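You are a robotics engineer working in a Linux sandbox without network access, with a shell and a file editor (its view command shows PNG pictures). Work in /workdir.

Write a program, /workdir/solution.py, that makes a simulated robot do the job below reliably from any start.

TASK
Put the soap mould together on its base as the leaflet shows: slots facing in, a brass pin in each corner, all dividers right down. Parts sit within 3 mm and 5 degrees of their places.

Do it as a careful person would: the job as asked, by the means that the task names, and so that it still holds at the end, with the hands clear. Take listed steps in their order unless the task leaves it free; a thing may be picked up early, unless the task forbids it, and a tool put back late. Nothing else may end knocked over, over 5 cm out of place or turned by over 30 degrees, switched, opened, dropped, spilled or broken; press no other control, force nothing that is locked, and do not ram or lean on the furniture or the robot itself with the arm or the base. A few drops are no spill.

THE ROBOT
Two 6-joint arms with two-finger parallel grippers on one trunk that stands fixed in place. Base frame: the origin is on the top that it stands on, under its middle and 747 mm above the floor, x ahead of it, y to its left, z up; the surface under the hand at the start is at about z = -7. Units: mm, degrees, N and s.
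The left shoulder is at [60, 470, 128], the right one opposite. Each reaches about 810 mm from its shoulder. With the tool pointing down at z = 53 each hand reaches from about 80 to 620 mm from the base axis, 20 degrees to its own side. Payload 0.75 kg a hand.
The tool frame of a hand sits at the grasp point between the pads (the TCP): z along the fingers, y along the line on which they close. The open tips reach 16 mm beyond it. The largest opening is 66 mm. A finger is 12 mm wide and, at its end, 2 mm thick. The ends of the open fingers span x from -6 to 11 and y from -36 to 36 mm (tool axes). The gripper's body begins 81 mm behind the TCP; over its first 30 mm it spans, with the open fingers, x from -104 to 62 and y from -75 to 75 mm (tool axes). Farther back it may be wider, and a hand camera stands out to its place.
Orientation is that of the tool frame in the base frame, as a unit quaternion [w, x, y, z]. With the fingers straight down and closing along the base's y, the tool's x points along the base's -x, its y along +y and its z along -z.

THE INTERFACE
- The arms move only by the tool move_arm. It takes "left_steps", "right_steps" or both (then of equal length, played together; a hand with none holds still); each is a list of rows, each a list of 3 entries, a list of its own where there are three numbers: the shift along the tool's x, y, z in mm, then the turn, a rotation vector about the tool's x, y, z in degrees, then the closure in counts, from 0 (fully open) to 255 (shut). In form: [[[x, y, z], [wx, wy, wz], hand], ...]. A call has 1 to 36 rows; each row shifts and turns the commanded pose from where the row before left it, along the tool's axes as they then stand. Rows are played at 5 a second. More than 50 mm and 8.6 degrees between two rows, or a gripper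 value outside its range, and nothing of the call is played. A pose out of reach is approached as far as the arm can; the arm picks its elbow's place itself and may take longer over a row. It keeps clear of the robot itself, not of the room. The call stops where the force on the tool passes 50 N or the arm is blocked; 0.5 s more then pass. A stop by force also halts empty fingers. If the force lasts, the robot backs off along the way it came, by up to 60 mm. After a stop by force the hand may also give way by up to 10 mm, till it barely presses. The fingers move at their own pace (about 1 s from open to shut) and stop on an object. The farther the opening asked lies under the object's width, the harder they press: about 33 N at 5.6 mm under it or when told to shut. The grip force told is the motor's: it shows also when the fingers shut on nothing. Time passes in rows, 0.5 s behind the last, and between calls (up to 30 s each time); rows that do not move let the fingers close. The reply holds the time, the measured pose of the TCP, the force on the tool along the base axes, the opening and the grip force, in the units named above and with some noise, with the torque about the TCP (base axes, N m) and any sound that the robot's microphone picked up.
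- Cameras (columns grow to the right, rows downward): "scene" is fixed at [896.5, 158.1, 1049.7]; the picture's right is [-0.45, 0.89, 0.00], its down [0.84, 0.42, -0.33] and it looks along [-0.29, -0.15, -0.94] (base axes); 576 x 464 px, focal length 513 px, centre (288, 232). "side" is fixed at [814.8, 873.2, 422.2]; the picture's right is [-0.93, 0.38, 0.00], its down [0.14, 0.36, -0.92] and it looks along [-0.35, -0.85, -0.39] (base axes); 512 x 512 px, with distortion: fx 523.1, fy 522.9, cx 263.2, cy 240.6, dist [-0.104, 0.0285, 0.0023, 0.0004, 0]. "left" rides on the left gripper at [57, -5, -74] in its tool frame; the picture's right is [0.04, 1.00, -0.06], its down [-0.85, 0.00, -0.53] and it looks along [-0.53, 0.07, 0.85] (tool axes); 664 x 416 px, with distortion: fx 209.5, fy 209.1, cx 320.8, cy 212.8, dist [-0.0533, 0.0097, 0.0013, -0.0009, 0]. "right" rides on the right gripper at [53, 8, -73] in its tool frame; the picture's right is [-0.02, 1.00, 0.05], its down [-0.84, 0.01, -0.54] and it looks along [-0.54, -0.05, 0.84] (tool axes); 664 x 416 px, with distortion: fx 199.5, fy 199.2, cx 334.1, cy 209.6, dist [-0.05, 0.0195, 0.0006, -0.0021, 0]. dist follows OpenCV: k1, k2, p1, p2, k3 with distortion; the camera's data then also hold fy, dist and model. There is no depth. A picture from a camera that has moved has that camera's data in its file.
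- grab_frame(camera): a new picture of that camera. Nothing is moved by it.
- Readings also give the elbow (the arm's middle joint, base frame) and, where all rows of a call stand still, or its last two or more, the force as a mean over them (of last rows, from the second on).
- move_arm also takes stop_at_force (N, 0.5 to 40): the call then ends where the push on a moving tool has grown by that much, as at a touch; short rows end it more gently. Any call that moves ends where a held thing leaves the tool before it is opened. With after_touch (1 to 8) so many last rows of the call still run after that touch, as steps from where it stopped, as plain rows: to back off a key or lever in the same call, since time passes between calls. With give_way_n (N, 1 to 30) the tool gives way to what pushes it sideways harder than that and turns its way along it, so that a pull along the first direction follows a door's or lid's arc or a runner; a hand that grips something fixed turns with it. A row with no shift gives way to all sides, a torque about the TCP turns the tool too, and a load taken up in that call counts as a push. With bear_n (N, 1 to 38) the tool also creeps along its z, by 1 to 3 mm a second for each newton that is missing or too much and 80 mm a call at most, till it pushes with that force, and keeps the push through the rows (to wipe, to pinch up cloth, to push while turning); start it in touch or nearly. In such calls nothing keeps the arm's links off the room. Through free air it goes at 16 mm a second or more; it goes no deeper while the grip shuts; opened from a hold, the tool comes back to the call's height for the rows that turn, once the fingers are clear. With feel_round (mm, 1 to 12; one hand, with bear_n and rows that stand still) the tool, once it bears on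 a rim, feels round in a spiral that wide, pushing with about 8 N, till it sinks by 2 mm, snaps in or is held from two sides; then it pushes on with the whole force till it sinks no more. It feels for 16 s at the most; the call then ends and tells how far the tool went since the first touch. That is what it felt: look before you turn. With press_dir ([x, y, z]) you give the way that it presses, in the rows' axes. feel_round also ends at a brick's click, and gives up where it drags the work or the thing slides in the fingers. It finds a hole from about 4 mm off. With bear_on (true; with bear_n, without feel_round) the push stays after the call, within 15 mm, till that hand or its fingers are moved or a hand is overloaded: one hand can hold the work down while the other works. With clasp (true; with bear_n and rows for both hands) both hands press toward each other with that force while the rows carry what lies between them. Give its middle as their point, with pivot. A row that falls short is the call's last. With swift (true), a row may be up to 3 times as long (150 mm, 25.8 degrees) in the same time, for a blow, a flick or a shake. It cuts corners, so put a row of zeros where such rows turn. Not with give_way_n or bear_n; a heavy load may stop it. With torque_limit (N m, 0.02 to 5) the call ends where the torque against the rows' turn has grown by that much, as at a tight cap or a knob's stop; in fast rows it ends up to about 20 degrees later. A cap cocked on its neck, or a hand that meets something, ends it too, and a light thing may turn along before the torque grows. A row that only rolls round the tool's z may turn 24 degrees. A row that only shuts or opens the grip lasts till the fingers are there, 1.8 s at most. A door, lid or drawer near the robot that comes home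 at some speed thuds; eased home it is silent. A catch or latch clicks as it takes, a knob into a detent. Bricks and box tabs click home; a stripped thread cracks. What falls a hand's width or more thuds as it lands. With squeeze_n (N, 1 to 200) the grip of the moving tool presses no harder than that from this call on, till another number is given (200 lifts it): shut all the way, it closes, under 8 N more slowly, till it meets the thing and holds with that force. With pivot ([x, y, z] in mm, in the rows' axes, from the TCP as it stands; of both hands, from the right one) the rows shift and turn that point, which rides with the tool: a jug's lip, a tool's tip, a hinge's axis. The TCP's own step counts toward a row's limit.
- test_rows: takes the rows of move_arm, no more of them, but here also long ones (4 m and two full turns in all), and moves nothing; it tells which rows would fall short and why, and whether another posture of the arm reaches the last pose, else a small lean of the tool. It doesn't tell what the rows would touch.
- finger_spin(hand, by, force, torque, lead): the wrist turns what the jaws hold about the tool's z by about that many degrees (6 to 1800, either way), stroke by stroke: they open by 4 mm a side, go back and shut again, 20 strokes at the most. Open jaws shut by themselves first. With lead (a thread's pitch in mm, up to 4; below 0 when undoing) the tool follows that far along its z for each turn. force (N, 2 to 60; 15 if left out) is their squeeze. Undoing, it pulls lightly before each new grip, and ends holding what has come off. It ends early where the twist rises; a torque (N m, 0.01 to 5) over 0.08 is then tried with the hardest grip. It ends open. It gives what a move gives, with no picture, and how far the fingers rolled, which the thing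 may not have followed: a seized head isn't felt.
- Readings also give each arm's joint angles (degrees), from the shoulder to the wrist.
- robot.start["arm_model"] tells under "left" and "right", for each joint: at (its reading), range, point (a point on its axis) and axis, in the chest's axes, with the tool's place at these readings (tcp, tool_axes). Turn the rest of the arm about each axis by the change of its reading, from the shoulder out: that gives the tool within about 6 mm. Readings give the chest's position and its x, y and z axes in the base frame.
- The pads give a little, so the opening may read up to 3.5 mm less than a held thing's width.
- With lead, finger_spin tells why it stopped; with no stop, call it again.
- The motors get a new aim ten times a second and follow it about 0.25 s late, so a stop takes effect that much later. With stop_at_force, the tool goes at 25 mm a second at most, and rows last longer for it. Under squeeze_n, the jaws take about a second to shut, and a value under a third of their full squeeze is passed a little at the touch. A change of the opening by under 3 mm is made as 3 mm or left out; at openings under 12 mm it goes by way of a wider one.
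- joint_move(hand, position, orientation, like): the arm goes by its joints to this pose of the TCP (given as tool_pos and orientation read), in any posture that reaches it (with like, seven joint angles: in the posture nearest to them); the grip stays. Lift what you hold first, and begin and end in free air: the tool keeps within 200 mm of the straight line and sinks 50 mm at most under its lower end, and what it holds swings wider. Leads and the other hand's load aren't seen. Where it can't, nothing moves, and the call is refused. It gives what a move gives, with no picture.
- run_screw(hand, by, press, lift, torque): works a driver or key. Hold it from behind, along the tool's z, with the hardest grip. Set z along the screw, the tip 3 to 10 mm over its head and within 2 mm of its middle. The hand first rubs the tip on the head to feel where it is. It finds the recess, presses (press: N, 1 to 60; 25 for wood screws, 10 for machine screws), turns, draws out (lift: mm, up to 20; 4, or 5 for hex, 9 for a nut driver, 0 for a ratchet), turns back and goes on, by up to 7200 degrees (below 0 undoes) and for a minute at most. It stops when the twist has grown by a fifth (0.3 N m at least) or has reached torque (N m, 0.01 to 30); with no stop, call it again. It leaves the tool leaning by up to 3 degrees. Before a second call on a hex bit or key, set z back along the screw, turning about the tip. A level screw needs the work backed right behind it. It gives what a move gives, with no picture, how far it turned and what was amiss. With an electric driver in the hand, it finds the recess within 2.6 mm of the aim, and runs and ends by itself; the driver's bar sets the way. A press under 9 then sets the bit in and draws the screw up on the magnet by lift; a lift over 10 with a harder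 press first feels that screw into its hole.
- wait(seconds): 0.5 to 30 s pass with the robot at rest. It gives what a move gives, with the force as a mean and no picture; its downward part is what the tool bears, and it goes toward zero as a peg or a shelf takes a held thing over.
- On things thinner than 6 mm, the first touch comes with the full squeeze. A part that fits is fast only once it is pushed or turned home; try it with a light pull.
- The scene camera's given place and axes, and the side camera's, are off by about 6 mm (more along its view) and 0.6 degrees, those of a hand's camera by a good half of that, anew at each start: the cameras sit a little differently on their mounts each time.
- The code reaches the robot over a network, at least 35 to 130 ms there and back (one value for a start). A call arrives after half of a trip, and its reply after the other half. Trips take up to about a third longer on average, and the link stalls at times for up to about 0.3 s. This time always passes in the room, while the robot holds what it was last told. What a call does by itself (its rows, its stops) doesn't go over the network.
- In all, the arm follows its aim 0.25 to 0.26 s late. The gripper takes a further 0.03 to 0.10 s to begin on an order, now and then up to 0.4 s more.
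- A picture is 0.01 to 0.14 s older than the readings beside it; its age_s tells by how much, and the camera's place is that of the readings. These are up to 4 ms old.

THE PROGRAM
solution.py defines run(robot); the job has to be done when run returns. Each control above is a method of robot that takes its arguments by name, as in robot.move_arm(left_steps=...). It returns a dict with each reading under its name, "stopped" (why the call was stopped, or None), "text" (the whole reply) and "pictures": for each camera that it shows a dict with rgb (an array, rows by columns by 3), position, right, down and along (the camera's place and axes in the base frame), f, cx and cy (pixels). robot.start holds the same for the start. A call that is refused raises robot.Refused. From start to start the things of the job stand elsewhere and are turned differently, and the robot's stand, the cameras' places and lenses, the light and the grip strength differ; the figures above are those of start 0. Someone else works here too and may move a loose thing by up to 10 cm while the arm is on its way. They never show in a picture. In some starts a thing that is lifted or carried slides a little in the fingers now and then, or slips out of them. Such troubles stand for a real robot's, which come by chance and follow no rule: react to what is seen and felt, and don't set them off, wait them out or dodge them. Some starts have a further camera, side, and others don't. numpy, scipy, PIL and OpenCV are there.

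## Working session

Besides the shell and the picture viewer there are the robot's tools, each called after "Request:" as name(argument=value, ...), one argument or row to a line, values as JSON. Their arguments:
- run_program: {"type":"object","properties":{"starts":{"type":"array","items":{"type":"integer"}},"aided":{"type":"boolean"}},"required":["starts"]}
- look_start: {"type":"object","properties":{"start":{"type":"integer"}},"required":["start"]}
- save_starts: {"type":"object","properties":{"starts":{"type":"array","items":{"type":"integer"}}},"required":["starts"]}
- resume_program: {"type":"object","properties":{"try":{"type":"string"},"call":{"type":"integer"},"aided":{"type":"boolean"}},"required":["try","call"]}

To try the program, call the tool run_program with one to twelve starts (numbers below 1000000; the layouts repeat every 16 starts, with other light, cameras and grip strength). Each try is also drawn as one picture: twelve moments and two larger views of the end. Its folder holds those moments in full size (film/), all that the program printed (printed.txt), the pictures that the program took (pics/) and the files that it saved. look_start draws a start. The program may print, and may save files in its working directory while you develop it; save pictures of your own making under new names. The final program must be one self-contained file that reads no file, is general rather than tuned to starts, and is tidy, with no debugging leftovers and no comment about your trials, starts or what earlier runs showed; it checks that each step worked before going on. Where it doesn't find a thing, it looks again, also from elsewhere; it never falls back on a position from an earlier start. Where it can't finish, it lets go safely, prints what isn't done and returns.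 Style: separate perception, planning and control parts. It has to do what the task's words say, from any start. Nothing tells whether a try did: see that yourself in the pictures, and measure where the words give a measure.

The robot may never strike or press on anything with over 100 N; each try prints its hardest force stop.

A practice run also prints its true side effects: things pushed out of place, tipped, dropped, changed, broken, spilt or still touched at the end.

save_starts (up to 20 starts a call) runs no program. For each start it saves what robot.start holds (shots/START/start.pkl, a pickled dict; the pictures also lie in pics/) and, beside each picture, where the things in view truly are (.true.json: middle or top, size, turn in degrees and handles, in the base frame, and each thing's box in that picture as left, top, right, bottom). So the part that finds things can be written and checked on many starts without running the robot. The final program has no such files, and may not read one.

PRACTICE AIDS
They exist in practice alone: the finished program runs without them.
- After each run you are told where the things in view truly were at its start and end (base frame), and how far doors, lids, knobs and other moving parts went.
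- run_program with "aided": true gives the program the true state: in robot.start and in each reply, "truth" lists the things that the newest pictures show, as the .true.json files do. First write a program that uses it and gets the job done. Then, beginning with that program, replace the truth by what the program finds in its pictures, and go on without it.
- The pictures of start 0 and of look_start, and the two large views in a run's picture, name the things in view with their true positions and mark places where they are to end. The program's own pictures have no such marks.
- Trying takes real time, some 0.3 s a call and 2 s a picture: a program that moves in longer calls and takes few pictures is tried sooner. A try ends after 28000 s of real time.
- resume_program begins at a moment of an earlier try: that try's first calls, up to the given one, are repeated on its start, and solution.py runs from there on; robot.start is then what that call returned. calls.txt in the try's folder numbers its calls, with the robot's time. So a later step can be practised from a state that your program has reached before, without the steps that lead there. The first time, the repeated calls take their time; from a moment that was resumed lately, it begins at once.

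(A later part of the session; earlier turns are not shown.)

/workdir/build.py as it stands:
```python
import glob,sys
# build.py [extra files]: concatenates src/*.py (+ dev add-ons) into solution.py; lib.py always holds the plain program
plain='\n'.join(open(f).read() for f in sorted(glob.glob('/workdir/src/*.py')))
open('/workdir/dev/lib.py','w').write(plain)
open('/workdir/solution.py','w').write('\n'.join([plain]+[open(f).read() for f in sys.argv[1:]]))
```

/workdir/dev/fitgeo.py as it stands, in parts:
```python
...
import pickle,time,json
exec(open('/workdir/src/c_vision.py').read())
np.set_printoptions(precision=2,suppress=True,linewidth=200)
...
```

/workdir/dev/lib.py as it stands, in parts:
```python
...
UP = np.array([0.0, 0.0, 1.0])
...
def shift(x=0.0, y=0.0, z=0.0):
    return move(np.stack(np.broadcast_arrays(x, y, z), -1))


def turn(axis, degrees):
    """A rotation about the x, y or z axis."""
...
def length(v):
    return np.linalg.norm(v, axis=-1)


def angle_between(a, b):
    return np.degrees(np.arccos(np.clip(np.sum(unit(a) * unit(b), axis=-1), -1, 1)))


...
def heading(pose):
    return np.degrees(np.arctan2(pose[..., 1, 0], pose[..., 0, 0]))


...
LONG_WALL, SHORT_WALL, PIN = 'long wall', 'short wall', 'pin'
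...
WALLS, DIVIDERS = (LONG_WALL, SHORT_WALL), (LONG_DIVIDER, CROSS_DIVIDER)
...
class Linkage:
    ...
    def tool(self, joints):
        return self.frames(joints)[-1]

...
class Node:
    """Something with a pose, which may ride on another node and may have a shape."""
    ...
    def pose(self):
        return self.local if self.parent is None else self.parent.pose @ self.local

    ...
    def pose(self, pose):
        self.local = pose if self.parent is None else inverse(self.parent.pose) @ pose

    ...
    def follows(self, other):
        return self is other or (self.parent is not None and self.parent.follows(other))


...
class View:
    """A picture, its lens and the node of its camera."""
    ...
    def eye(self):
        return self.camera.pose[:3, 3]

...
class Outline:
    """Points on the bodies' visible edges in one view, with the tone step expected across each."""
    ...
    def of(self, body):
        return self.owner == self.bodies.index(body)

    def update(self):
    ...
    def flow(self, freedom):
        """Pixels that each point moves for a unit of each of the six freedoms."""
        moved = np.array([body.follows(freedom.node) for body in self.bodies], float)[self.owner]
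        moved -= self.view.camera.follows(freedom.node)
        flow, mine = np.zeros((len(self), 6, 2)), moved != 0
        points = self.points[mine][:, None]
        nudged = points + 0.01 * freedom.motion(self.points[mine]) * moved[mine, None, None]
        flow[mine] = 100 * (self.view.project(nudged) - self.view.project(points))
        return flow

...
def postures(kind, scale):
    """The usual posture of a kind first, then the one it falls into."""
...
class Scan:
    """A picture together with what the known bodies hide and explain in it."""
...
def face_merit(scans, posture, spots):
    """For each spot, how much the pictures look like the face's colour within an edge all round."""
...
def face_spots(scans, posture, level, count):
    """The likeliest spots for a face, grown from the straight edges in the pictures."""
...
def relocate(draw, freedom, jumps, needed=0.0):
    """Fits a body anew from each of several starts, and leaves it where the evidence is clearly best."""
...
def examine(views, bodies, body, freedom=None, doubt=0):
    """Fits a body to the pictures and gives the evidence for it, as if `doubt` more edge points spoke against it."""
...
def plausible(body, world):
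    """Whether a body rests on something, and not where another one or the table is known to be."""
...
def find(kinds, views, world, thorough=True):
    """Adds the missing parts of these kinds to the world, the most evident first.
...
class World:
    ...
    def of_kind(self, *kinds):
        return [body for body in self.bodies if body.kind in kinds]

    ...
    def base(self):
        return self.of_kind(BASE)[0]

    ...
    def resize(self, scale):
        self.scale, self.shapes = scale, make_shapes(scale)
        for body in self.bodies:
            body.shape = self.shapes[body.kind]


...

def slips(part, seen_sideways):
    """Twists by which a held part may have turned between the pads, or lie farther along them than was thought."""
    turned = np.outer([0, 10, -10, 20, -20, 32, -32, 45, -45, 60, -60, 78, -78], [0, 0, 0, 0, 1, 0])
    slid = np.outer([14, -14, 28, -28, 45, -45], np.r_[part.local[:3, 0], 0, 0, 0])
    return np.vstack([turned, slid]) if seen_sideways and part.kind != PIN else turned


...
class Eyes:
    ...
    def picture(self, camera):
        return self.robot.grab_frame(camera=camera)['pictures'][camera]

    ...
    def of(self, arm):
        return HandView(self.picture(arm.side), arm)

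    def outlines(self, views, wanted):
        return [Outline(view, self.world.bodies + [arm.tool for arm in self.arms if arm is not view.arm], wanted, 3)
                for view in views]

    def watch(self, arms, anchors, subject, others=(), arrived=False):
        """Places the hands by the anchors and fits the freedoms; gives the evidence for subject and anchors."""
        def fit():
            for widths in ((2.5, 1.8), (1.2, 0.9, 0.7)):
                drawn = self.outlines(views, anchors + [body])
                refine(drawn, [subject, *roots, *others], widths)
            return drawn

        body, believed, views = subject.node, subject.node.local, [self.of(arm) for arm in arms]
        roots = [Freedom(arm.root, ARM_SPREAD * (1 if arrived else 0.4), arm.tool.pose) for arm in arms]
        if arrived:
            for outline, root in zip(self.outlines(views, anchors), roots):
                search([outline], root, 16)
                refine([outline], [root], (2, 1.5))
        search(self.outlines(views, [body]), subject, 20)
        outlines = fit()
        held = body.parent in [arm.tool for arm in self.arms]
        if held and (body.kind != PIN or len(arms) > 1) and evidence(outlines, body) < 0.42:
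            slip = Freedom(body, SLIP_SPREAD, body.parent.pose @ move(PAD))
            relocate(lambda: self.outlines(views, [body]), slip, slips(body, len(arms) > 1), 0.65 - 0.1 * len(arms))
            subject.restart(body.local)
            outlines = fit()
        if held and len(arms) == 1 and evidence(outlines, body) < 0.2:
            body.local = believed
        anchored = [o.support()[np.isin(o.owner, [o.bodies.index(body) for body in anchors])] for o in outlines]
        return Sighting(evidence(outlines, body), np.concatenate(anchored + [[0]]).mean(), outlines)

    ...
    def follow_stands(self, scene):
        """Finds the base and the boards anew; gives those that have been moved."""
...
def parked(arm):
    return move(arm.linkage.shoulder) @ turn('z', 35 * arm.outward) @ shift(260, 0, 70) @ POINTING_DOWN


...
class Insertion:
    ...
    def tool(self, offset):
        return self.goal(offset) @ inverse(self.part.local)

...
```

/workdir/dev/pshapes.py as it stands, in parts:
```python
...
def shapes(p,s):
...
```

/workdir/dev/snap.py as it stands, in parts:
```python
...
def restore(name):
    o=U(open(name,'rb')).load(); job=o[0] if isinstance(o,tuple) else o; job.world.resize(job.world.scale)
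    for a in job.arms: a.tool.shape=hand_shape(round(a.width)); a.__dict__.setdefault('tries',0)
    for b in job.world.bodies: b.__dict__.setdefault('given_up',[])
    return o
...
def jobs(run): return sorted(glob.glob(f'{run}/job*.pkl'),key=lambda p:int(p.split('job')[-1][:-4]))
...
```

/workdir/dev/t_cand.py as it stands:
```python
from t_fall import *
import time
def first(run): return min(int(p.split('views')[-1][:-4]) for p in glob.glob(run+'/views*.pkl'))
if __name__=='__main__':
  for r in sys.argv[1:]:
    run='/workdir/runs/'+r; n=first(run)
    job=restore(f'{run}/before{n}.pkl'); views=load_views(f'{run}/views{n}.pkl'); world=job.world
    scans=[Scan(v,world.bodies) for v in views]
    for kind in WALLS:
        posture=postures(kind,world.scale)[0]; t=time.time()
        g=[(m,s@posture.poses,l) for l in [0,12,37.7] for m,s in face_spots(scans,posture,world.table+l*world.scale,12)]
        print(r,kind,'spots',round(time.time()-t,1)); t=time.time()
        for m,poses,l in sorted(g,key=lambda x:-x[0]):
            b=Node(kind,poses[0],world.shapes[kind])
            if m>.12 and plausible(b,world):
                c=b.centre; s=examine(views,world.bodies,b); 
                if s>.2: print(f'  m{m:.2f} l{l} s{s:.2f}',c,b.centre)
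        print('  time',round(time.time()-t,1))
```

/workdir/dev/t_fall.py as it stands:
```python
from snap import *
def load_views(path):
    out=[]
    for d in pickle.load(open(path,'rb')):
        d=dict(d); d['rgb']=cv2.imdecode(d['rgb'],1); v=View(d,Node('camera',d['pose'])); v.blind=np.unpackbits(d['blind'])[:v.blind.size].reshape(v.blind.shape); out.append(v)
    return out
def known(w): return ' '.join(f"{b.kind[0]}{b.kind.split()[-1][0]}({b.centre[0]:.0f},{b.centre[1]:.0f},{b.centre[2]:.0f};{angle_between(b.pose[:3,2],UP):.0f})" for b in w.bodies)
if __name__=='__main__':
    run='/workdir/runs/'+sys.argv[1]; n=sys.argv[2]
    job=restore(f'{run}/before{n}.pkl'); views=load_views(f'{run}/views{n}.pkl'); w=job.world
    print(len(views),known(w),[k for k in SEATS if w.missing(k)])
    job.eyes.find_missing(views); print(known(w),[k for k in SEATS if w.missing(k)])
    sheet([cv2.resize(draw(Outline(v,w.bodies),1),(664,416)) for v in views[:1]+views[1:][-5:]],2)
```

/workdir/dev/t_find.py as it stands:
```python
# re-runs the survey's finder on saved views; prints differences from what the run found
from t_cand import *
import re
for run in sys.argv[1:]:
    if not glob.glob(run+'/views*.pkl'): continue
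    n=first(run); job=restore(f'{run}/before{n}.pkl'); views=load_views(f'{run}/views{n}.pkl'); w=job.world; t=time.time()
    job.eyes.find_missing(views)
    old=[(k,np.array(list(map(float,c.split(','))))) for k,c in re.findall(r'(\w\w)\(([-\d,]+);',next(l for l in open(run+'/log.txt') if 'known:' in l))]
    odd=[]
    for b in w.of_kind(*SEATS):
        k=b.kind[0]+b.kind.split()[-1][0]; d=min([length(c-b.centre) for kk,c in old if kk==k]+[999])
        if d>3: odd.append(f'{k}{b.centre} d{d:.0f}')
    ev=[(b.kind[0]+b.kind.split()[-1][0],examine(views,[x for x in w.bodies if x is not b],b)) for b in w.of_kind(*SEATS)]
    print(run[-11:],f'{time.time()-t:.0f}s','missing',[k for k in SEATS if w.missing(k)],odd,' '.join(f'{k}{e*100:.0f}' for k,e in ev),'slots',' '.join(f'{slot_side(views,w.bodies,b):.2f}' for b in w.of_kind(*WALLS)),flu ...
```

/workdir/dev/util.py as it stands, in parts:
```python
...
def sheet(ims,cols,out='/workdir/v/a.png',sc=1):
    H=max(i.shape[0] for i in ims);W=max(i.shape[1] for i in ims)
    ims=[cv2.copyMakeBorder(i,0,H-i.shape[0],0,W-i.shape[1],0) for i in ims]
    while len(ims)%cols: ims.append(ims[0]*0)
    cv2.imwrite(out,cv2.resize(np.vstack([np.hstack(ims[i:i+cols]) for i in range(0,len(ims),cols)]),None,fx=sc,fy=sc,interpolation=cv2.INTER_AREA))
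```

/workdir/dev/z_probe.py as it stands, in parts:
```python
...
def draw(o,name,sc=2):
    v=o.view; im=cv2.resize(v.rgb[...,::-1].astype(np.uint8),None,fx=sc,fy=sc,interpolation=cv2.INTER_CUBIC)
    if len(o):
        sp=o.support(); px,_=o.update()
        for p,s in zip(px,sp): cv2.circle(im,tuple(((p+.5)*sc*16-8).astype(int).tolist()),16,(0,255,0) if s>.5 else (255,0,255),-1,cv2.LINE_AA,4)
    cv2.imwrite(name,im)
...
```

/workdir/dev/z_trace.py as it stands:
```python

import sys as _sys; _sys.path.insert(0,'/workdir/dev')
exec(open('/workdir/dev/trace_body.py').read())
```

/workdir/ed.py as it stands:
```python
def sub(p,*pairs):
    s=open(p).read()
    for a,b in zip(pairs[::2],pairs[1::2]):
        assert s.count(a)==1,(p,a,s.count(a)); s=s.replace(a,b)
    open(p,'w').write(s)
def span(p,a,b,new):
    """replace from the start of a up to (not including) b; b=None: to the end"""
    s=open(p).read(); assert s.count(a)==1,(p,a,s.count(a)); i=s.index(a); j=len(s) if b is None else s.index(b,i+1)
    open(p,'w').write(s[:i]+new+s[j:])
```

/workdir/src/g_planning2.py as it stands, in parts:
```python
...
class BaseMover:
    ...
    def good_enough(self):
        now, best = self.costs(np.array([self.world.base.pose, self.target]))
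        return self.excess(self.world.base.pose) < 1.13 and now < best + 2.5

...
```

View /workdir/v/b.png

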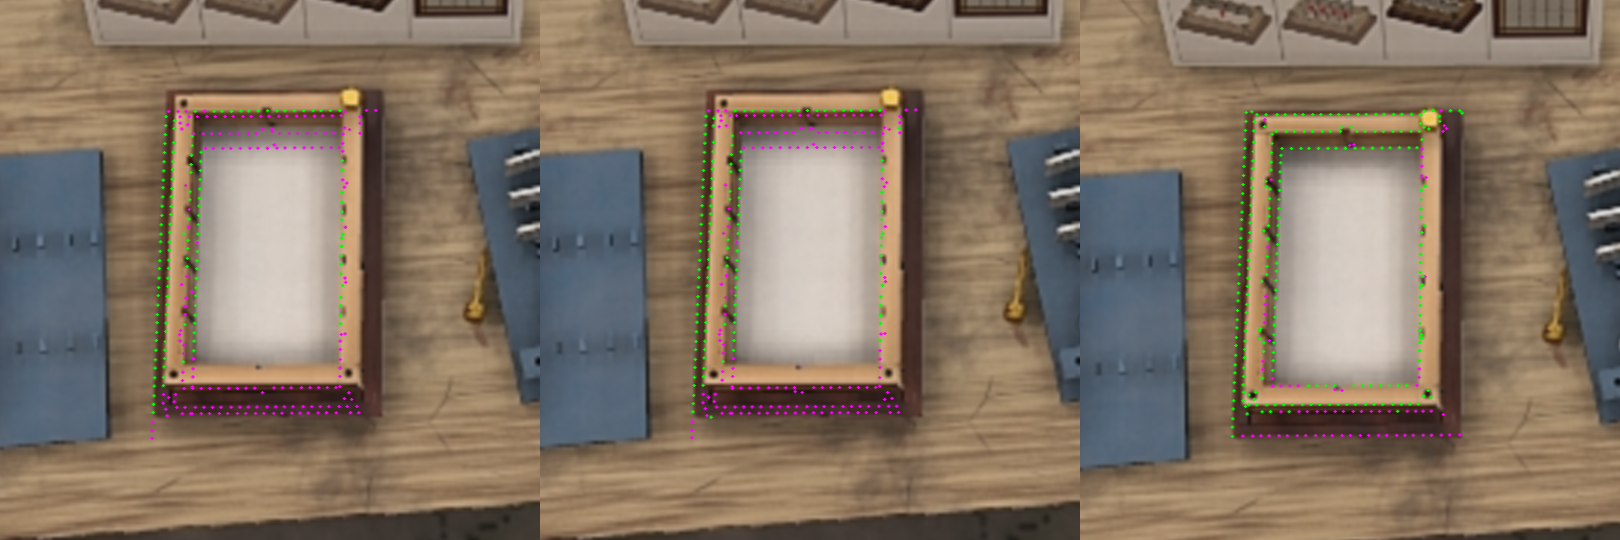

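View /workdir/v/a.png

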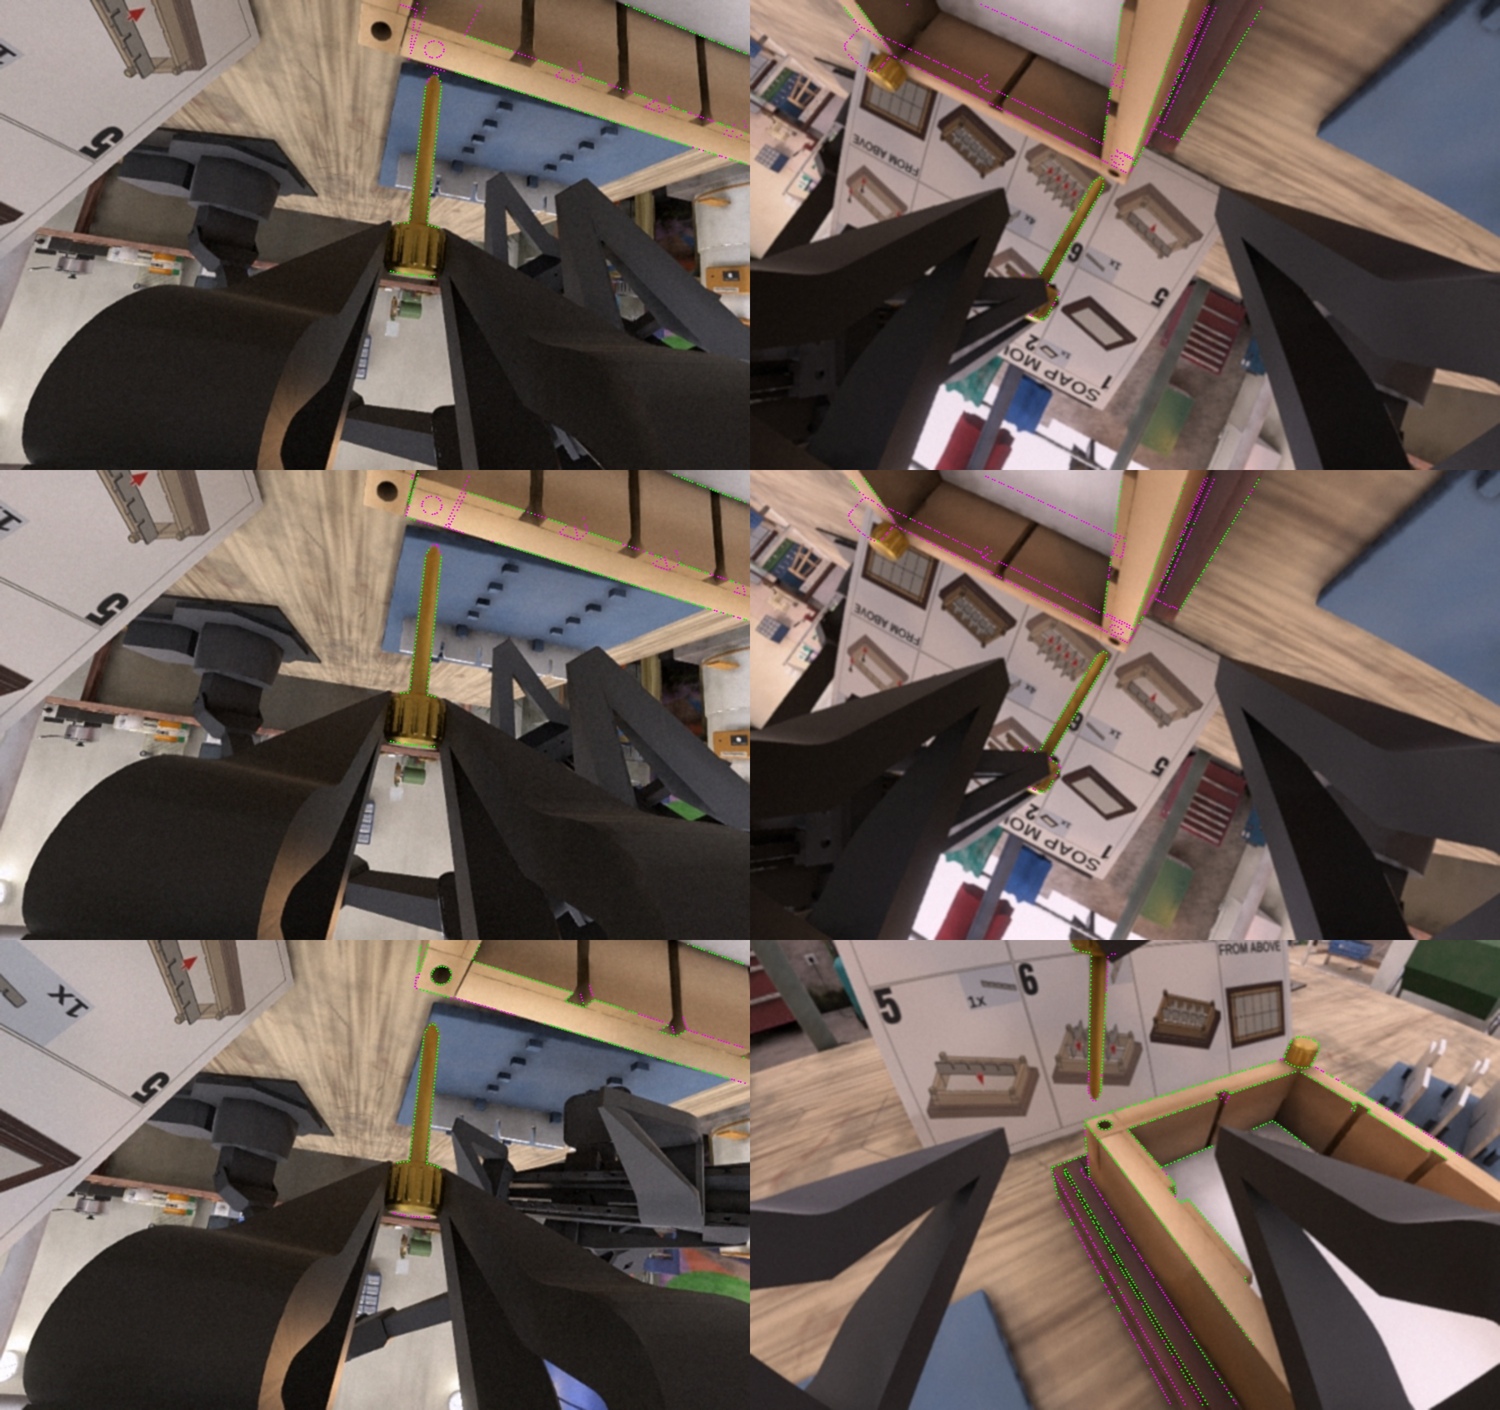

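```bash
cd /workdir; export OMP_NUM_THREADS=1 OPENBLAS_NUM_THREADS=1; grep -n '\.of(' src/*.py | grep -v 'eyes.of\|self.of(arm' ; cat > dev/t_fol.py <<'E'
# follow_stands on saved scenes: unshifted must stay, shifted must come back
from snap import *
import re
rng=np.random.default_rng(1); stay=[];back=[]
for run in sorted(glob.glob('/workdir/runs/02[567]_start*')):
    lines=[l for l in open(run+'/log.txt')]
    takes=[int(l.split()[0]) for l in lines if 'TAKE_STOCK' in l]; fol=[int(l.split()[0]) for l in lines if 'FOLLOW_STANDS' in l]
    for t,c in list(zip(takes,fol))[:2]:
        if not os.path.exists(f'{run}/job{t}.pkl') or run[-6:] in('tart38','tart42'): continue
        out=[]
        for trial in range(3):
            job=restore(f'{run}/job{t}.pkl'); w=job.world
            for a in job.arms: a.root.pose=np.eye(4); a.tool.local=parked(a)
            v=View(picture(run,c),job.eyes.overhead); homes=[s.pose for s in w.stands]
            if trial:
                a=rng.uniform(0,6.28); w.base.pose=shift(*(rng.uniform(15,100)*np.array([np.cos(a),np.sin(a)])))@w.base.pose@turn('z',rng.normal()*5)
            job.eyes.follow_stands(v)
            d=max(length((s.pose-h)[:3,3]) for s,h in zip(w.stands,homes)); out.append(d); (back if trial else stay).append(d<5)
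        if max(out)>5: print(run[-11:],t,len(w.mould),np.array(out),flush=True)
print('stay',sum(stay),len(stay),'back',sum(back),len(back))
E
cp dev/lib.py /tmp/lib_old.py; (python dev/t_fol.py > /tmp/fol_old.txt 2>&1 &) ; sleep 8; python - <<'E'
from ed import *
sub('src/c_vision.py','''        return self.owner == self.bodies.index(body)
''','''        """Which of the points are on a body, or on something that rides on it."""
        return np.array([each.follows(body) for each in self.bodies])[self.owner]
''','''        moved = np.array([body.follows(freedom.node) for body in self.bodies], float)[self.owner]
        moved -= self.view.camera.follows(freedom.node)
''','''        moved = self.of(freedom.node) - float(self.view.camera.follows(freedom.node))
''')
sub('src/f_world2.py','''            relocate(lambda: self.outlines(views, [body]), slip, slips(body, len(arms) > 1), 0.65 - 0.1 * len(arms))
''','''            jumps = slips(body, arrived and len(arms) > 1)
            relocate(lambda: self.outlines(views, [body]), slip, jumps, 0.65 - 0.1 * len(arms))
''','''def slips(part, seen_sideways):''','''def slips(part, lengthwise):''','if seen_sideways and','if lengthwise and')
E
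python build.py dev/z_trace.py; python dev/t_fol.py; sleep 20; cat /tmp/fol_old.txt
```

```text
src/d_calibration.py:38:    shown = [body for body in world.stands if outline.of(body).sum() > 50]
src/d_calibration.py:45:            if support[outline.of(body)].mean() > 0.4:
src/e_finding.py:222:    points = np.vstack([o.points[o.of(body)] for o in outlines] + [np.zeros((0, 3))])
src/e_finding.py:223:    return apply(inverse(body.pose), points), np.concatenate([o.support()[o.of(body)] for o in outlines] + [[]])
026_start37 746 13 [24.9 24.9 24.9]
027_start61 313 6 [20.5 20.5 20.5]
stay 28 30 back 56 60
026_start37 746 13 [24.9 24.9 24.9]
027_start61 280 6 [21.5  1.0 28.8]
027_start61 313 6 [ 0.0 49.9 20.7]
stay 28 30 back 55 60
```

```bash
cd /workdir; export OMP_NUM_THREADS=1 OPENBLAS_NUM_THREADS=1; python - <<'E'
from ed import *
sub('src/g_planning2.py','< 1.13 and','< 1.08 and')
E
python build.py dev/z_trace.py; awk 'length>120{print FILENAME": "FNR}' src/*.py
(timeout 560 python dev/t_find.py runs/027_start* | cut -c1-150 > /tmp/f1.txt &); timeout 560 python dev/t_find.py runs/025_start* | cut -c1-150; sleep 5; cat /tmp/f1.txt
```

```text
025_start33 53s missing [] [] sw86 sw84 lw61 lw61 ld81 cd82 cd83 cd78 cd80 pp74 pp66 pp62 pp61 slots 0.84 0.89 0.72 0.81
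025_start35 53s missing [] [] sw83 sw82 lw72 lw70 ld84 cd88 cd86 cd85 cd79 pp77 pp70 pp70 pp61 slots 0.79 0.87 0.74 0.85
025_start39 89s missing ['pin'] [] lw69 sw84 sw75 cd83 cd84 ld81 cd81 cd76 lw53 pp82 pp74 pp70 slots 0.72 0.85 0.73 0.73
025_start40 54s missing [] [] lw82 sw65 lw71 sw75 ld83 cd88 cd85 cd84 cd84 pp88 pp78 pp69 pp71 slots 0.76 0.61 0.64 0.83
025_start43 53s missing [] ['sw[ 497.4 -313.7   35.3] d46', 'lw[ 512.4 -449.5   36.2] d46'] sw77 lw67 lw75 sw71 cd85 ld77 cd81 cd80 cd77 pp79 pp76 pp7
025_start44 53s missing [] [] lw73 sw79 lw66 sw67 cd88 ld83 cd88 cd87 cd80 pp75 pp60 pp69 pp64 slots 0.81 0.85 0.77 0.54
025_start47 89s missing [] [] sw74 sw73 cd88 cd90 ld78 cd88 cd81 lw64 lw63 pp76 pp71 pp69 pp70 slots 0.85 0.85 0.78 0.79
025_start62 82s missing [] [] sw75 lw69 lw61 ld78 cd81 cd79 cd79 cd71 sw61 pp62 pp60 pp57 pp54 slots 0.84 0.87 0.90 0.77
```

```bash
sleep 30; cat /tmp/f1.txt; pgrep -f t_find
```

```text
027_start48 56s missing [] [] sw77 lw69 sw78 lw74 cd86 ld77 cd85 cd83 cd84 pp81 pp72 pp75 pp71 slots 0.88 0.75 0.81 0.81
027_start50 88s missing [] [] sw89 sw85 lw64 ld86 cd85 cd79 cd78 cd77 lw63 pp77 pp79 pp80 pp84 slots 0.83 0.90 0.76 0.83
027_start53 56s missing [] ['cd[516.1 312.2  38.5] d29'] sw82 lw68 sw86 lw59 cd85 ld79 cd85 cd84 cd84 pp77 pp80 pp76 pp68 slots 0.90 0.81 0.88 0.73
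027_start54 53s missing [] ['lw[ 436.2 -462.8   25.7] d5'] sw80 lw65 sw71 lw56 cd91 cd91 ld80 cd80 cd87 pp83 pp75 pp78 pp71 slots 0.86 0.89 0.90 0.80
027_start57 88s missing ['long wall'] ['pp[590.2 296.9   7.3] d8'] sw83 lw66 sw84 ld84 cd89 cd79 cd80 cd80 pp80 pp74 pp64 pp53 slots 0.77 0.71 0.71
027_start58 56s missing [] [] sw89 sw80 lw64 lw58 cd87 ld83 cd83 cd77 cd81 pp77 pp76 pp79 pp78 slots 0.88 0.86 0.75 0.67
027_start61 89s missing [] [] sw80 sw66 cd85 ld83 cd83 cd83 cd82 lw55 lw61 pp70 pp74 pp68 pp59 slots 0.88 0.89 0.74 0.79
027_start75 68s missing ['pin'] ['cd[276.2 -42.3   7.7] d259'] sw83 sw78 lw72 lw71 ld79 cd76 cd76 cd80 cd69 pp57 slots 0.73 0.85 0.70 0.75
```

```bash
cd /workdir; export OMP_NUM_THREADS=1 OPENBLAS_NUM_THREADS=1; grep 'known:' runs/027_start75/log.txt | head -3 | cut -c1-360; cat > dev/t_sv.py <<'E'
from t_cand import *
run='/workdir/runs/'+sys.argv[1]; n=first(run); job=restore(f'{run}/before{n}.pkl'); views=load_views(f'{run}/views{n}.pkl'); w=job.world
for th,kinds in itertools.product((False,True),(WALLS,DIVIDERS)):
    lib.find(kinds,views,w,th); print(th,known(w)[70:])
sheet([cv2.resize(draw(Outline(v,w.bodies),1),(498,312)) for v in views[:1]+views[int(sys.argv[2]):][:11]],3,'/workdir/v/'+sys.argv[3])
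E
python dev/t_sv.py 027_start57 10 b.png > /tmp/57.txt & python dev/t_sv.py 027_start75 1 a.png; wait; cat /tmp/57.txt
```

```text
  45   116   known: bb(500,-69,20;0) pb(537,211,20;0) wb(503,-358,6;0) ll(222,-82,132;0) sw(497,-314,33;0) lw(511,-450,35;1) sw(492,-268,33;1) lw(506,-404,35;1) ld(494,-373,33;0) cd(485,218,41;0) cd(528,213,40;1) cd(551,222,40;1) cd(63,-188,28;13) pp(647,100,7;88)
  86   270   known: bb(500,-69,20;0) pb(537,211,20;0) wb(503,-358,6;0) sw(498,-314,34;0) lw(513,-449,35;0) sw(493,-268,33;0) lw(508,-404,34;0) ld(496,-373,32;0) cd(485,217,40;0) cd(528,212,41;0) cd(551,221,41;0) cd(63,-188,28;13) pp(646,101,7;85) ll(223,-82,132;0) pp(643,171,51;43)
 340   784   known: bb(465,-62,20;0) pb(537,211,20;0) wb(503,-358,6;0) sw(352,-42,53;0) lw(477,7,52;0) sw(578,-83,52;0) lw(452,-133,52;1) ld(496,-374,31;1) cd(486,218,39;0) cd(528,213,39;0) cd(551,221,39;0) cd(63,-188,28;13) pp(645,102,4;77) pp(260,610,165;33) ll(221,-83,132;0)
False w(497,-314,33;0) sw(492,-268,33;1) lw(511,-450,35;1) lw(506,-404,35;0)
False w(497,-314,33;0) sw(492,-268,33;1) lw(511,-450,35;1) lw(506,-404,35;0) ld(494,-373,33;0) cd(485,217,41;0) cd(528,213,40;1) cd(551,222,40;1)
True w(497,-314,33;0) sw(492,-268,33;1) lw(511,-450,35;1) lw(506,-404,35;0) ld(494,-373,33;0) cd(485,217,41;0) cd(528,213,40;1) cd(551,222,40;1)
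True w(497,-314,33;0) sw(492,-268,33;1) lw(511,-450,35;1) lw(506,-404,35;0) ld(494,-373,33;0) cd(485,217,41;0) cd(528,213,40;1) cd(551,222,40;1) cd(276,-42,8;86)
False (444,-209,27;1) lw(431,-395,26;0) sw(439,-255,26;0)
False (444,-209,27;1) lw(431,-395,26;0) sw(439,-255,26;0) ld(434,-307,23;1) cd(505,292,34;0) cd(448,325,34;1) cd(412,337,35;1) cd(547,281,34;0)
True (444,-209,27;1) lw(431,-395,26;0) sw(439,-255,26;0) ld(434,-307,23;1) cd(505,292,34;0) cd(448,325,34;1) cd(412,337,35;1) cd(547,281,34;0)
True (444,-209,27;1) lw(431,-395,26;0) sw(439,-255,26;0) ld(434,-307,23;1) cd(505,292,34;0) cd(448,325,34;1) cd(412,337,35;1) cd(547,281,34;0)
```

View /workdir/v/a.png

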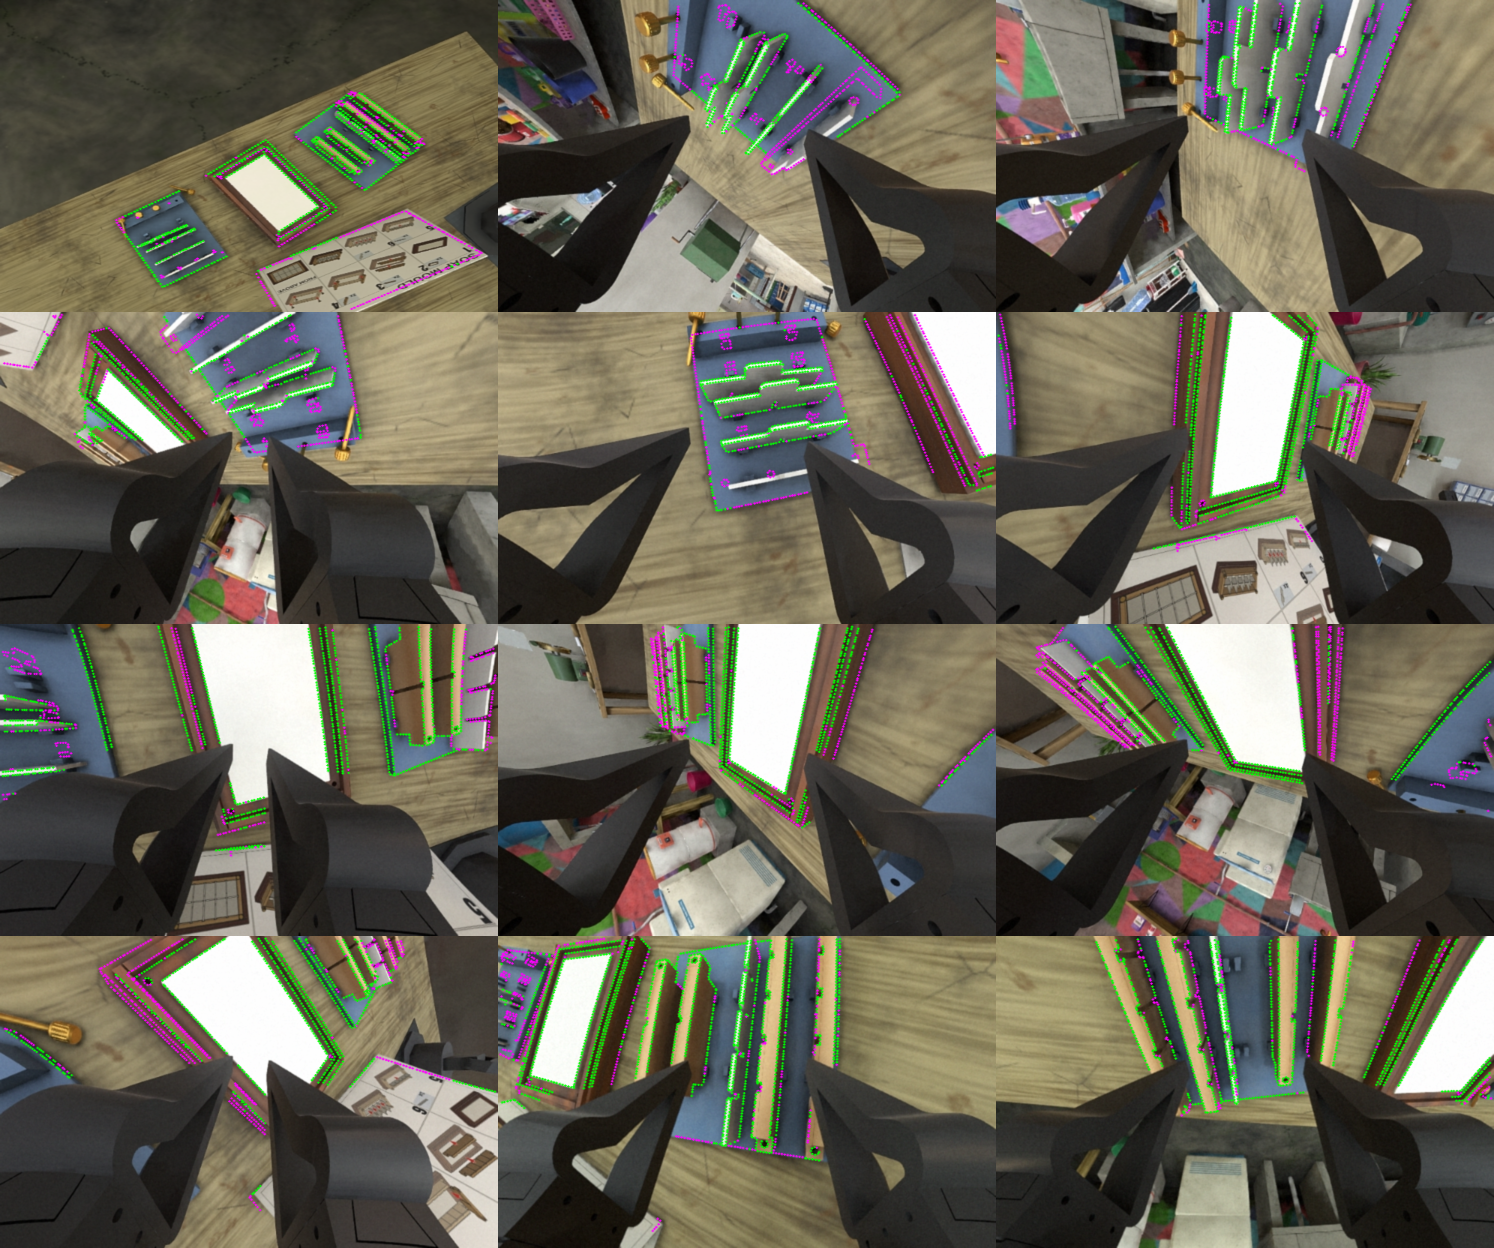

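View /workdir/v/b.png

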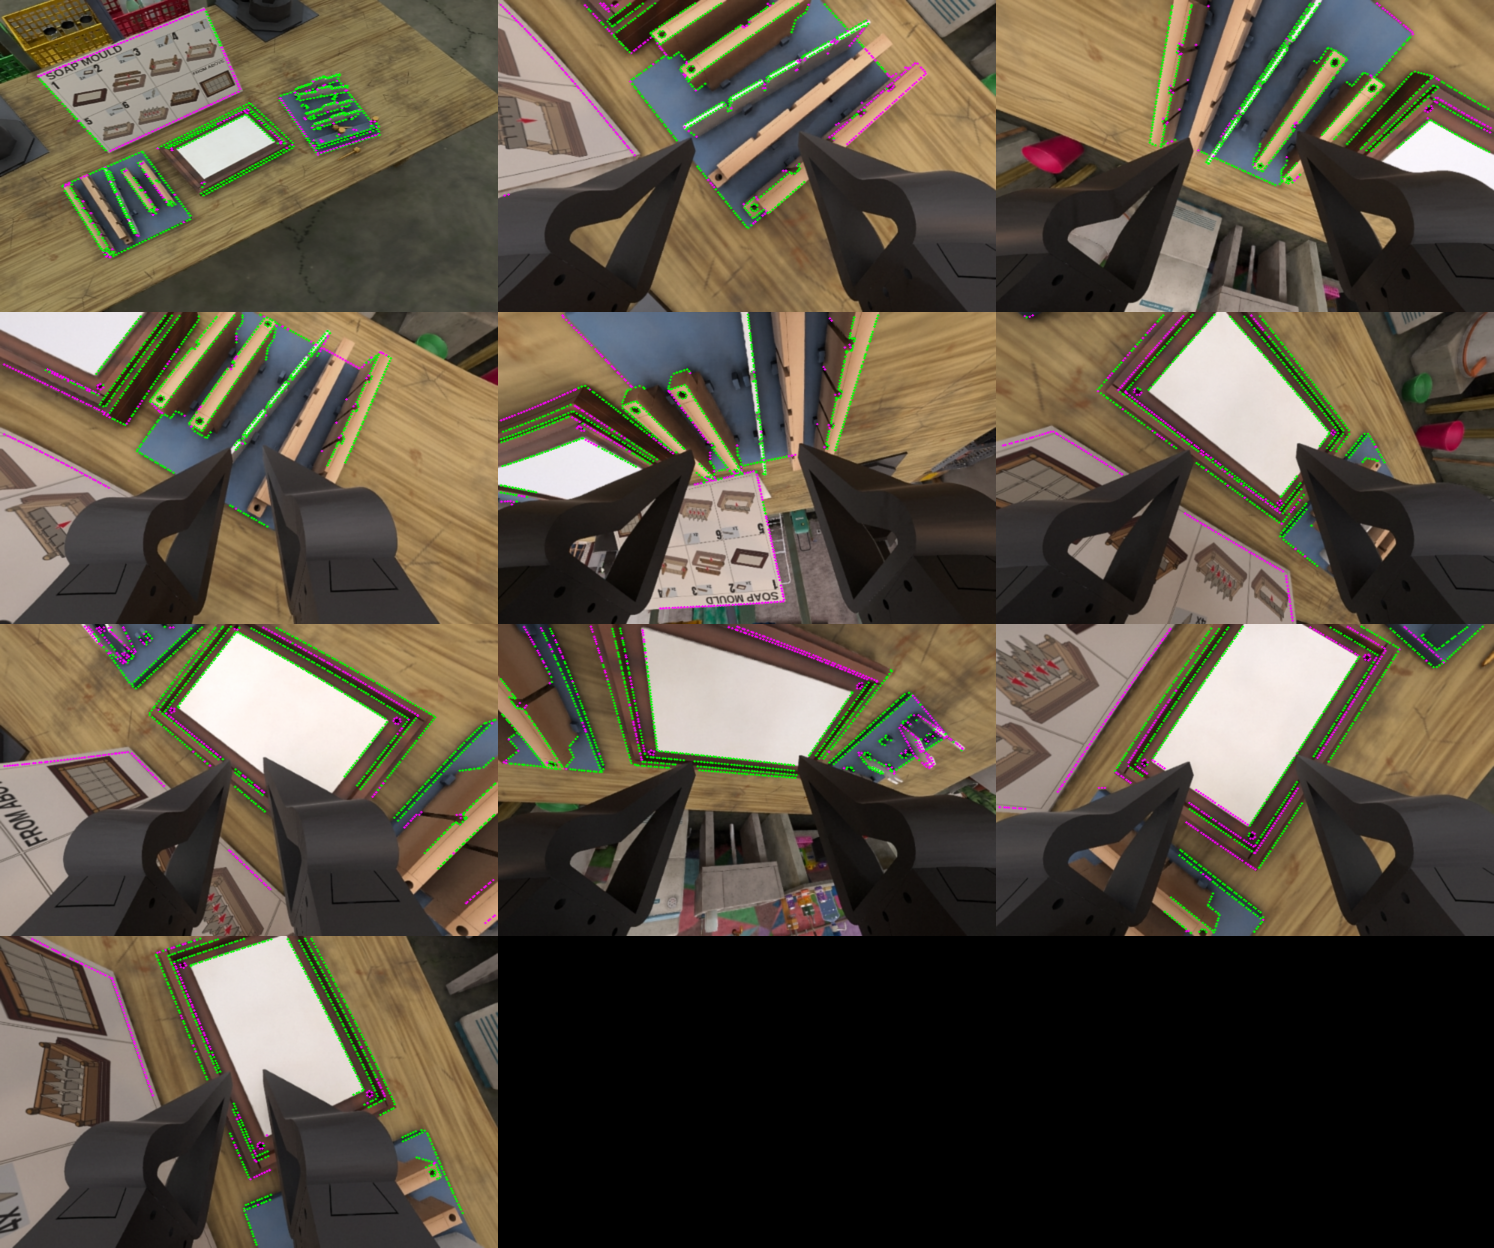

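```bash
cd /workdir; export OMP_NUM_THREADS=1 OPENBLAS_NUM_THREADS=1; cat src/d_calibration.py; cat > dev/t_lw.py <<'E'
from t_cand import *
run='/workdir/runs/027_start57'; n=first(run); job=restore(f'{run}/before{n}.pkl'); views=load_views(f'{run}/views{n}.pkl'); w=job.world
later=restore(jobs(run)[2]).world; print(known(later))
scans=[Scan(v,w.bodies) for v in views]; posture=postures(LONG_WALL,w.scale)[0]
for l in (0,12):
  for m,s in face_spots(scans,posture,w.table+l*w.scale,12):
    b=Node(LONG_WALL,s,w.shapes[LONG_WALL]); c=b.centre; p=plausible(b,w)
    if c[1]<-300: print(l,round(m,2),c,round(heading(s)),p,round(examine(views,w.bodies,b),2),b.centre,round(heading(b.pose)))
for b in later.of_kind(LONG_WALL):
    b=Node(LONG_WALL,b.pose,w.shapes[LONG_WALL]); print(b.centre,round(heading(b.pose)),face_merit(scans,posture,b.pose[None])*100,round(examine(views,w.bodies,b),2),b.centre,angle_between(b.pose[:3,2],UP))
E
python dev/t_lw.py
```

```text
# ======================================================================================================
# Perception: calibrating the arms and the cameras on the things themselves
# ======================================================================================================

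JOINT_SPREAD = np.array([1.2, 1.2, 1.2, 2.5, 1.5, 2.5])
MOUNT_SPREAD = np.array([2.5, 2.5, 3.5, 0.25, 0.25, 0.25])
FIXED_CAMERA_SPREAD = np.array([5.0, 5.0, 9.0, 0.5, 0.5, 0.5])


def whitening(covariance, floor):
    return np.linalg.cholesky(np.linalg.inv(covariance + np.diag(np.repeat(floor, 3) ** 2))).T


def mount_from_fingers(arm, views):
    """Where the hand's camera sits, going by the fingertips in its pictures, and how sure that is."""
    camera = Node('camera', arm.given_mount)
    freedom = Freedom(camera, MOUNT_SPREAD)
    bare = [copy.copy(view) for view in views]
    for view in bare:
        view.camera, view.blind = camera, np.zeros_like(view.blind)
    hands = [Node('fingers', np.eye(4), fingertip_shape(view.width)) for view in bare]
    for widths in ((8, 6, 4), (3, 2, 1.5, 1)):
        outlines = [Outline(view, [hand], spacing=3) for view, hand in zip(bare, hands)]
        for outline in outlines:
            outline.restrict(outline.points[:, 2] > -25)
        covariance = refine(outlines, [freedom], widths)
    return freedom.twist, whitening(covariance, (0.4, 0.1))


def sightings(view, world, doubt):
    """The poses of the base and the boards as one camera sees them, each with its weight."""
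    bodies = world.bodies
    camera = Freedom(view.camera, np.repeat(doubt, 3))
    search([Outline(view, bodies)], camera, reach=min(36, 10 + 10 * doubt[1]))
    refine([Outline(view, bodies)], [camera], (3, 2, 1.5))
    outline = Outline(view, bodies, spacing=3)
    shown = [body for body in world.stands if outline.of(body).sum() > 50]
    freedoms = [Freedom(body, np.repeat((8, 3), 3), body.pose) for body in shown]
    found = []
    if shown:
        covariance = refine([outline], freedoms)
        support = outline.support()
        for k, (body, freedom) in enumerate(zip(shown, freedoms)):
            if support[outline.of(body)].mean() > 0.4:
                block = covariance[6 * k:6 * k + 6, 6 * k:6 * k + 6]
                found.append((view, body, inverse(view.camera.pose) @ body.pose, whitening(4 * block, (0.4, 0.1))))
            freedom.set(np.zeros(6))
    return found


class Calibration:
    """The joints' offsets, the cameras' true places, the table's height and the size of the parts."""

    def __init__(self, world, arms, fixed_views, hand_views):
        self.world, self.arms, self.fixed_views, self.hand_views = world, arms, fixed_views, hand_views
        self.given = np.array([arm.given_mount for arm in arms] + [view.camera.pose for view in fixed_views])
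        priors = [mount_from_fingers(arm, [view for view in hand_views if view.arm is arm]) for arm in arms]
        priors += [(np.zeros(6), np.diag(1 / FIXED_CAMERA_SPREAD))] * len(fixed_views)
        self.expected, self.trust = (np.array(a) for a in zip(*priors))
        places = [(*body.pose[:2, 3], heading(body.pose)) for body in world.stands]
        self.values = np.r_[np.zeros(12), self.expected.ravel(), np.ravel(places), world.table, 100 * world.scale]

    def unpack(self, values):
        offsets, cameras, places, (table, percent) = np.split(values, [12, 12 + self.expected.size, -2])
        x, y, yaw = places.reshape(-1, 3).T
        tops = table + np.array([THICKNESS[body.kind] for body in self.world.stands]) * percent / 100
        return offsets.reshape(2, 6), cameras.reshape(-1, 6), shift(x, y, tops) @ turn('z', yaw), table, percent / 100

    def adopt(self):
        offsets, twists, poses, self.world.table, scale = self.unpack(self.values)
        cameras = self.given @ from_twist(twists)
        self.world.resize(scale)
        for body, pose in zip(self.world.stands, poses):
            body.pose = pose
        for arm, offset, mount in zip(self.arms, offsets, cameras):
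            arm.calibrate(offset, mount)
        for view, pose in zip(self.fixed_views, cameras[2:]):
            view.camera.pose = pose
        for view in self.hand_views:
            view.place()

    def solve(self, found):
        """Fits all values to the sightings; gives each sighting's misfit."""
        views, bodies, seen, weights = zip(*found)
        seen, weights = np.array(seen), np.array(weights)
        body_of = [self.world.stands.index(body) for body in bodies]
        camera_of = np.array([(self.arms + self.fixed_views).index(view.arm or view) for view in views])
        readings = np.array([getattr(view, 'reading', np.zeros(6)) for view in views])

        def residuals(values):
            offsets, twists, poses, _, scale = self.unpack(values)
            cameras = (self.given @ from_twist(twists))[camera_of]
            for k, arm in enumerate(self.arms):
                mine = camera_of == k
                cameras[mine] = arm.linkage.tool(readings[mine] + offsets[k]) @ cameras[mine]
            measured = cameras @ frame(seen[:, :3, :3], seen[:, :3, 3] * scale / self.world.scale)
            misfit = np.einsum('nij,nj->ni', weights, to_twist(inverse(measured) @ poses[body_of]))
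            size = (misfit ** 2).sum(1, keepdims=True) / 16 + 1e-9
            return np.vstack([misfit * np.sqrt(np.log1p(size) / size), offsets / JOINT_SPREAD,
                              np.einsum('nij,nj->ni', self.trust, twists - self.expected)]).ravel()

        result = least_squares(residuals, self.values, x_scale='jac', ftol=1e-4, max_nfev=40)
        self.values = result.x
        return length(result.fun.reshape(-1, 6)[:len(found)])

    def run(self):
        """Calibrates; tells whether enough pictures of each hand agree with the outcome."""
        self.adopt()
        for doubt in ((10, 3), (4, 1), (1.5, 0.4)):
            found = [s for view in self.fixed_views for s in sightings(view, self.world, (2, 0.2))]
            found += [s for view in self.hand_views for s in sightings(view, self.world, doubt)]
            if not found:
                return False
            misfit = self.solve(found)
            self.adopt()
        agreeing = {sighting[0] for sighting, size in zip(found, misfit) if size < 5}
        return all(sum(view.arm is arm and view in agreeing for view in self.hand_views) >= 5 for arm in self.arms)
bb(419,15,14;0) pb(513,290,14;0) wb(433,-301,0;0) sw(444,-209,27;1) lw(431,-395,26;0) sw(439,-255,26;0) ld(434,-307,23;1) cd(505,292,34;0) cd(448,325,34;0) cd(412,337,34;1) cd(547,281,34;1) pp(620,337,39;1) pp(596,243,39;1) pp(654,229,-0;83) pp(580,287,12;83) ll(202,-34,126;0) lw(423,-348,16;1)
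0 0.82 [ 440.9 -351.2   15.9] -6 False 0.53 [ 430.7 -347.9   23.6] -6
0 0.81 [ 445.7 -402.0   15.9] 174 False 0.61 [ 441.4 -398.1   22.1] 174
0 0.68 [ 385.8 -393.4   15.9] 173 False 0.39 [ 384.7 -391.8   21.3] 174
0 0.52 [ 501.0 -409.6   15.9] 170 False 0.3 [ 499.8 -405.9   20.8] 173
0 0.4 [ 515.7 -348.8   15.9] 1 False 0.27 [ 517.3 -360.4   21.4] -6
0 0.38 [ 359.4 -332.0   15.9] 165 False 0.19 [ 361.8 -340.0   22.0] 174
0 0.38 [ 526.6 -367.9   15.9] 167 False 0.21 [ 518.9 -359.3   21.1] 173
0 0.37 [ 581.4 -439.0   15.9] 83 True 0.12 [ 577.2 -435.9   18.6] 80
12 0.91 [ 428.5 -348.8   27.4] 173 True 0.45 [ 427.8 -347.1   26.8] 174
12 0.87 [ 430.0 -396.6   27.4] -6 True 0.67 [ 431.4 -394.7   25.9] -6
12 0.66 [ 498.2 -357.1   27.4] 174 True 0.25 [ 500.9 -357.1   23.6] 174
12 0.43 [ 339.8 -346.5   27.4] -179 True 0.2 [ 337.5 -339.1   24.4] 174
12 0.38 [ 530.9 -373.8   27.4] 163 True 0.1 [ 531.5 -377.4   25.0] 163
[ 431.4 -394.8   25.7] -6 [75.1] 0.67 [ 431.4 -394.8   25.8] 0.3548543481394626
[ 423.3 -347.6   16.3] -6 [78.5] 0.66 [ 427.4 -347.6   23.4] 0.15223018961844997
```

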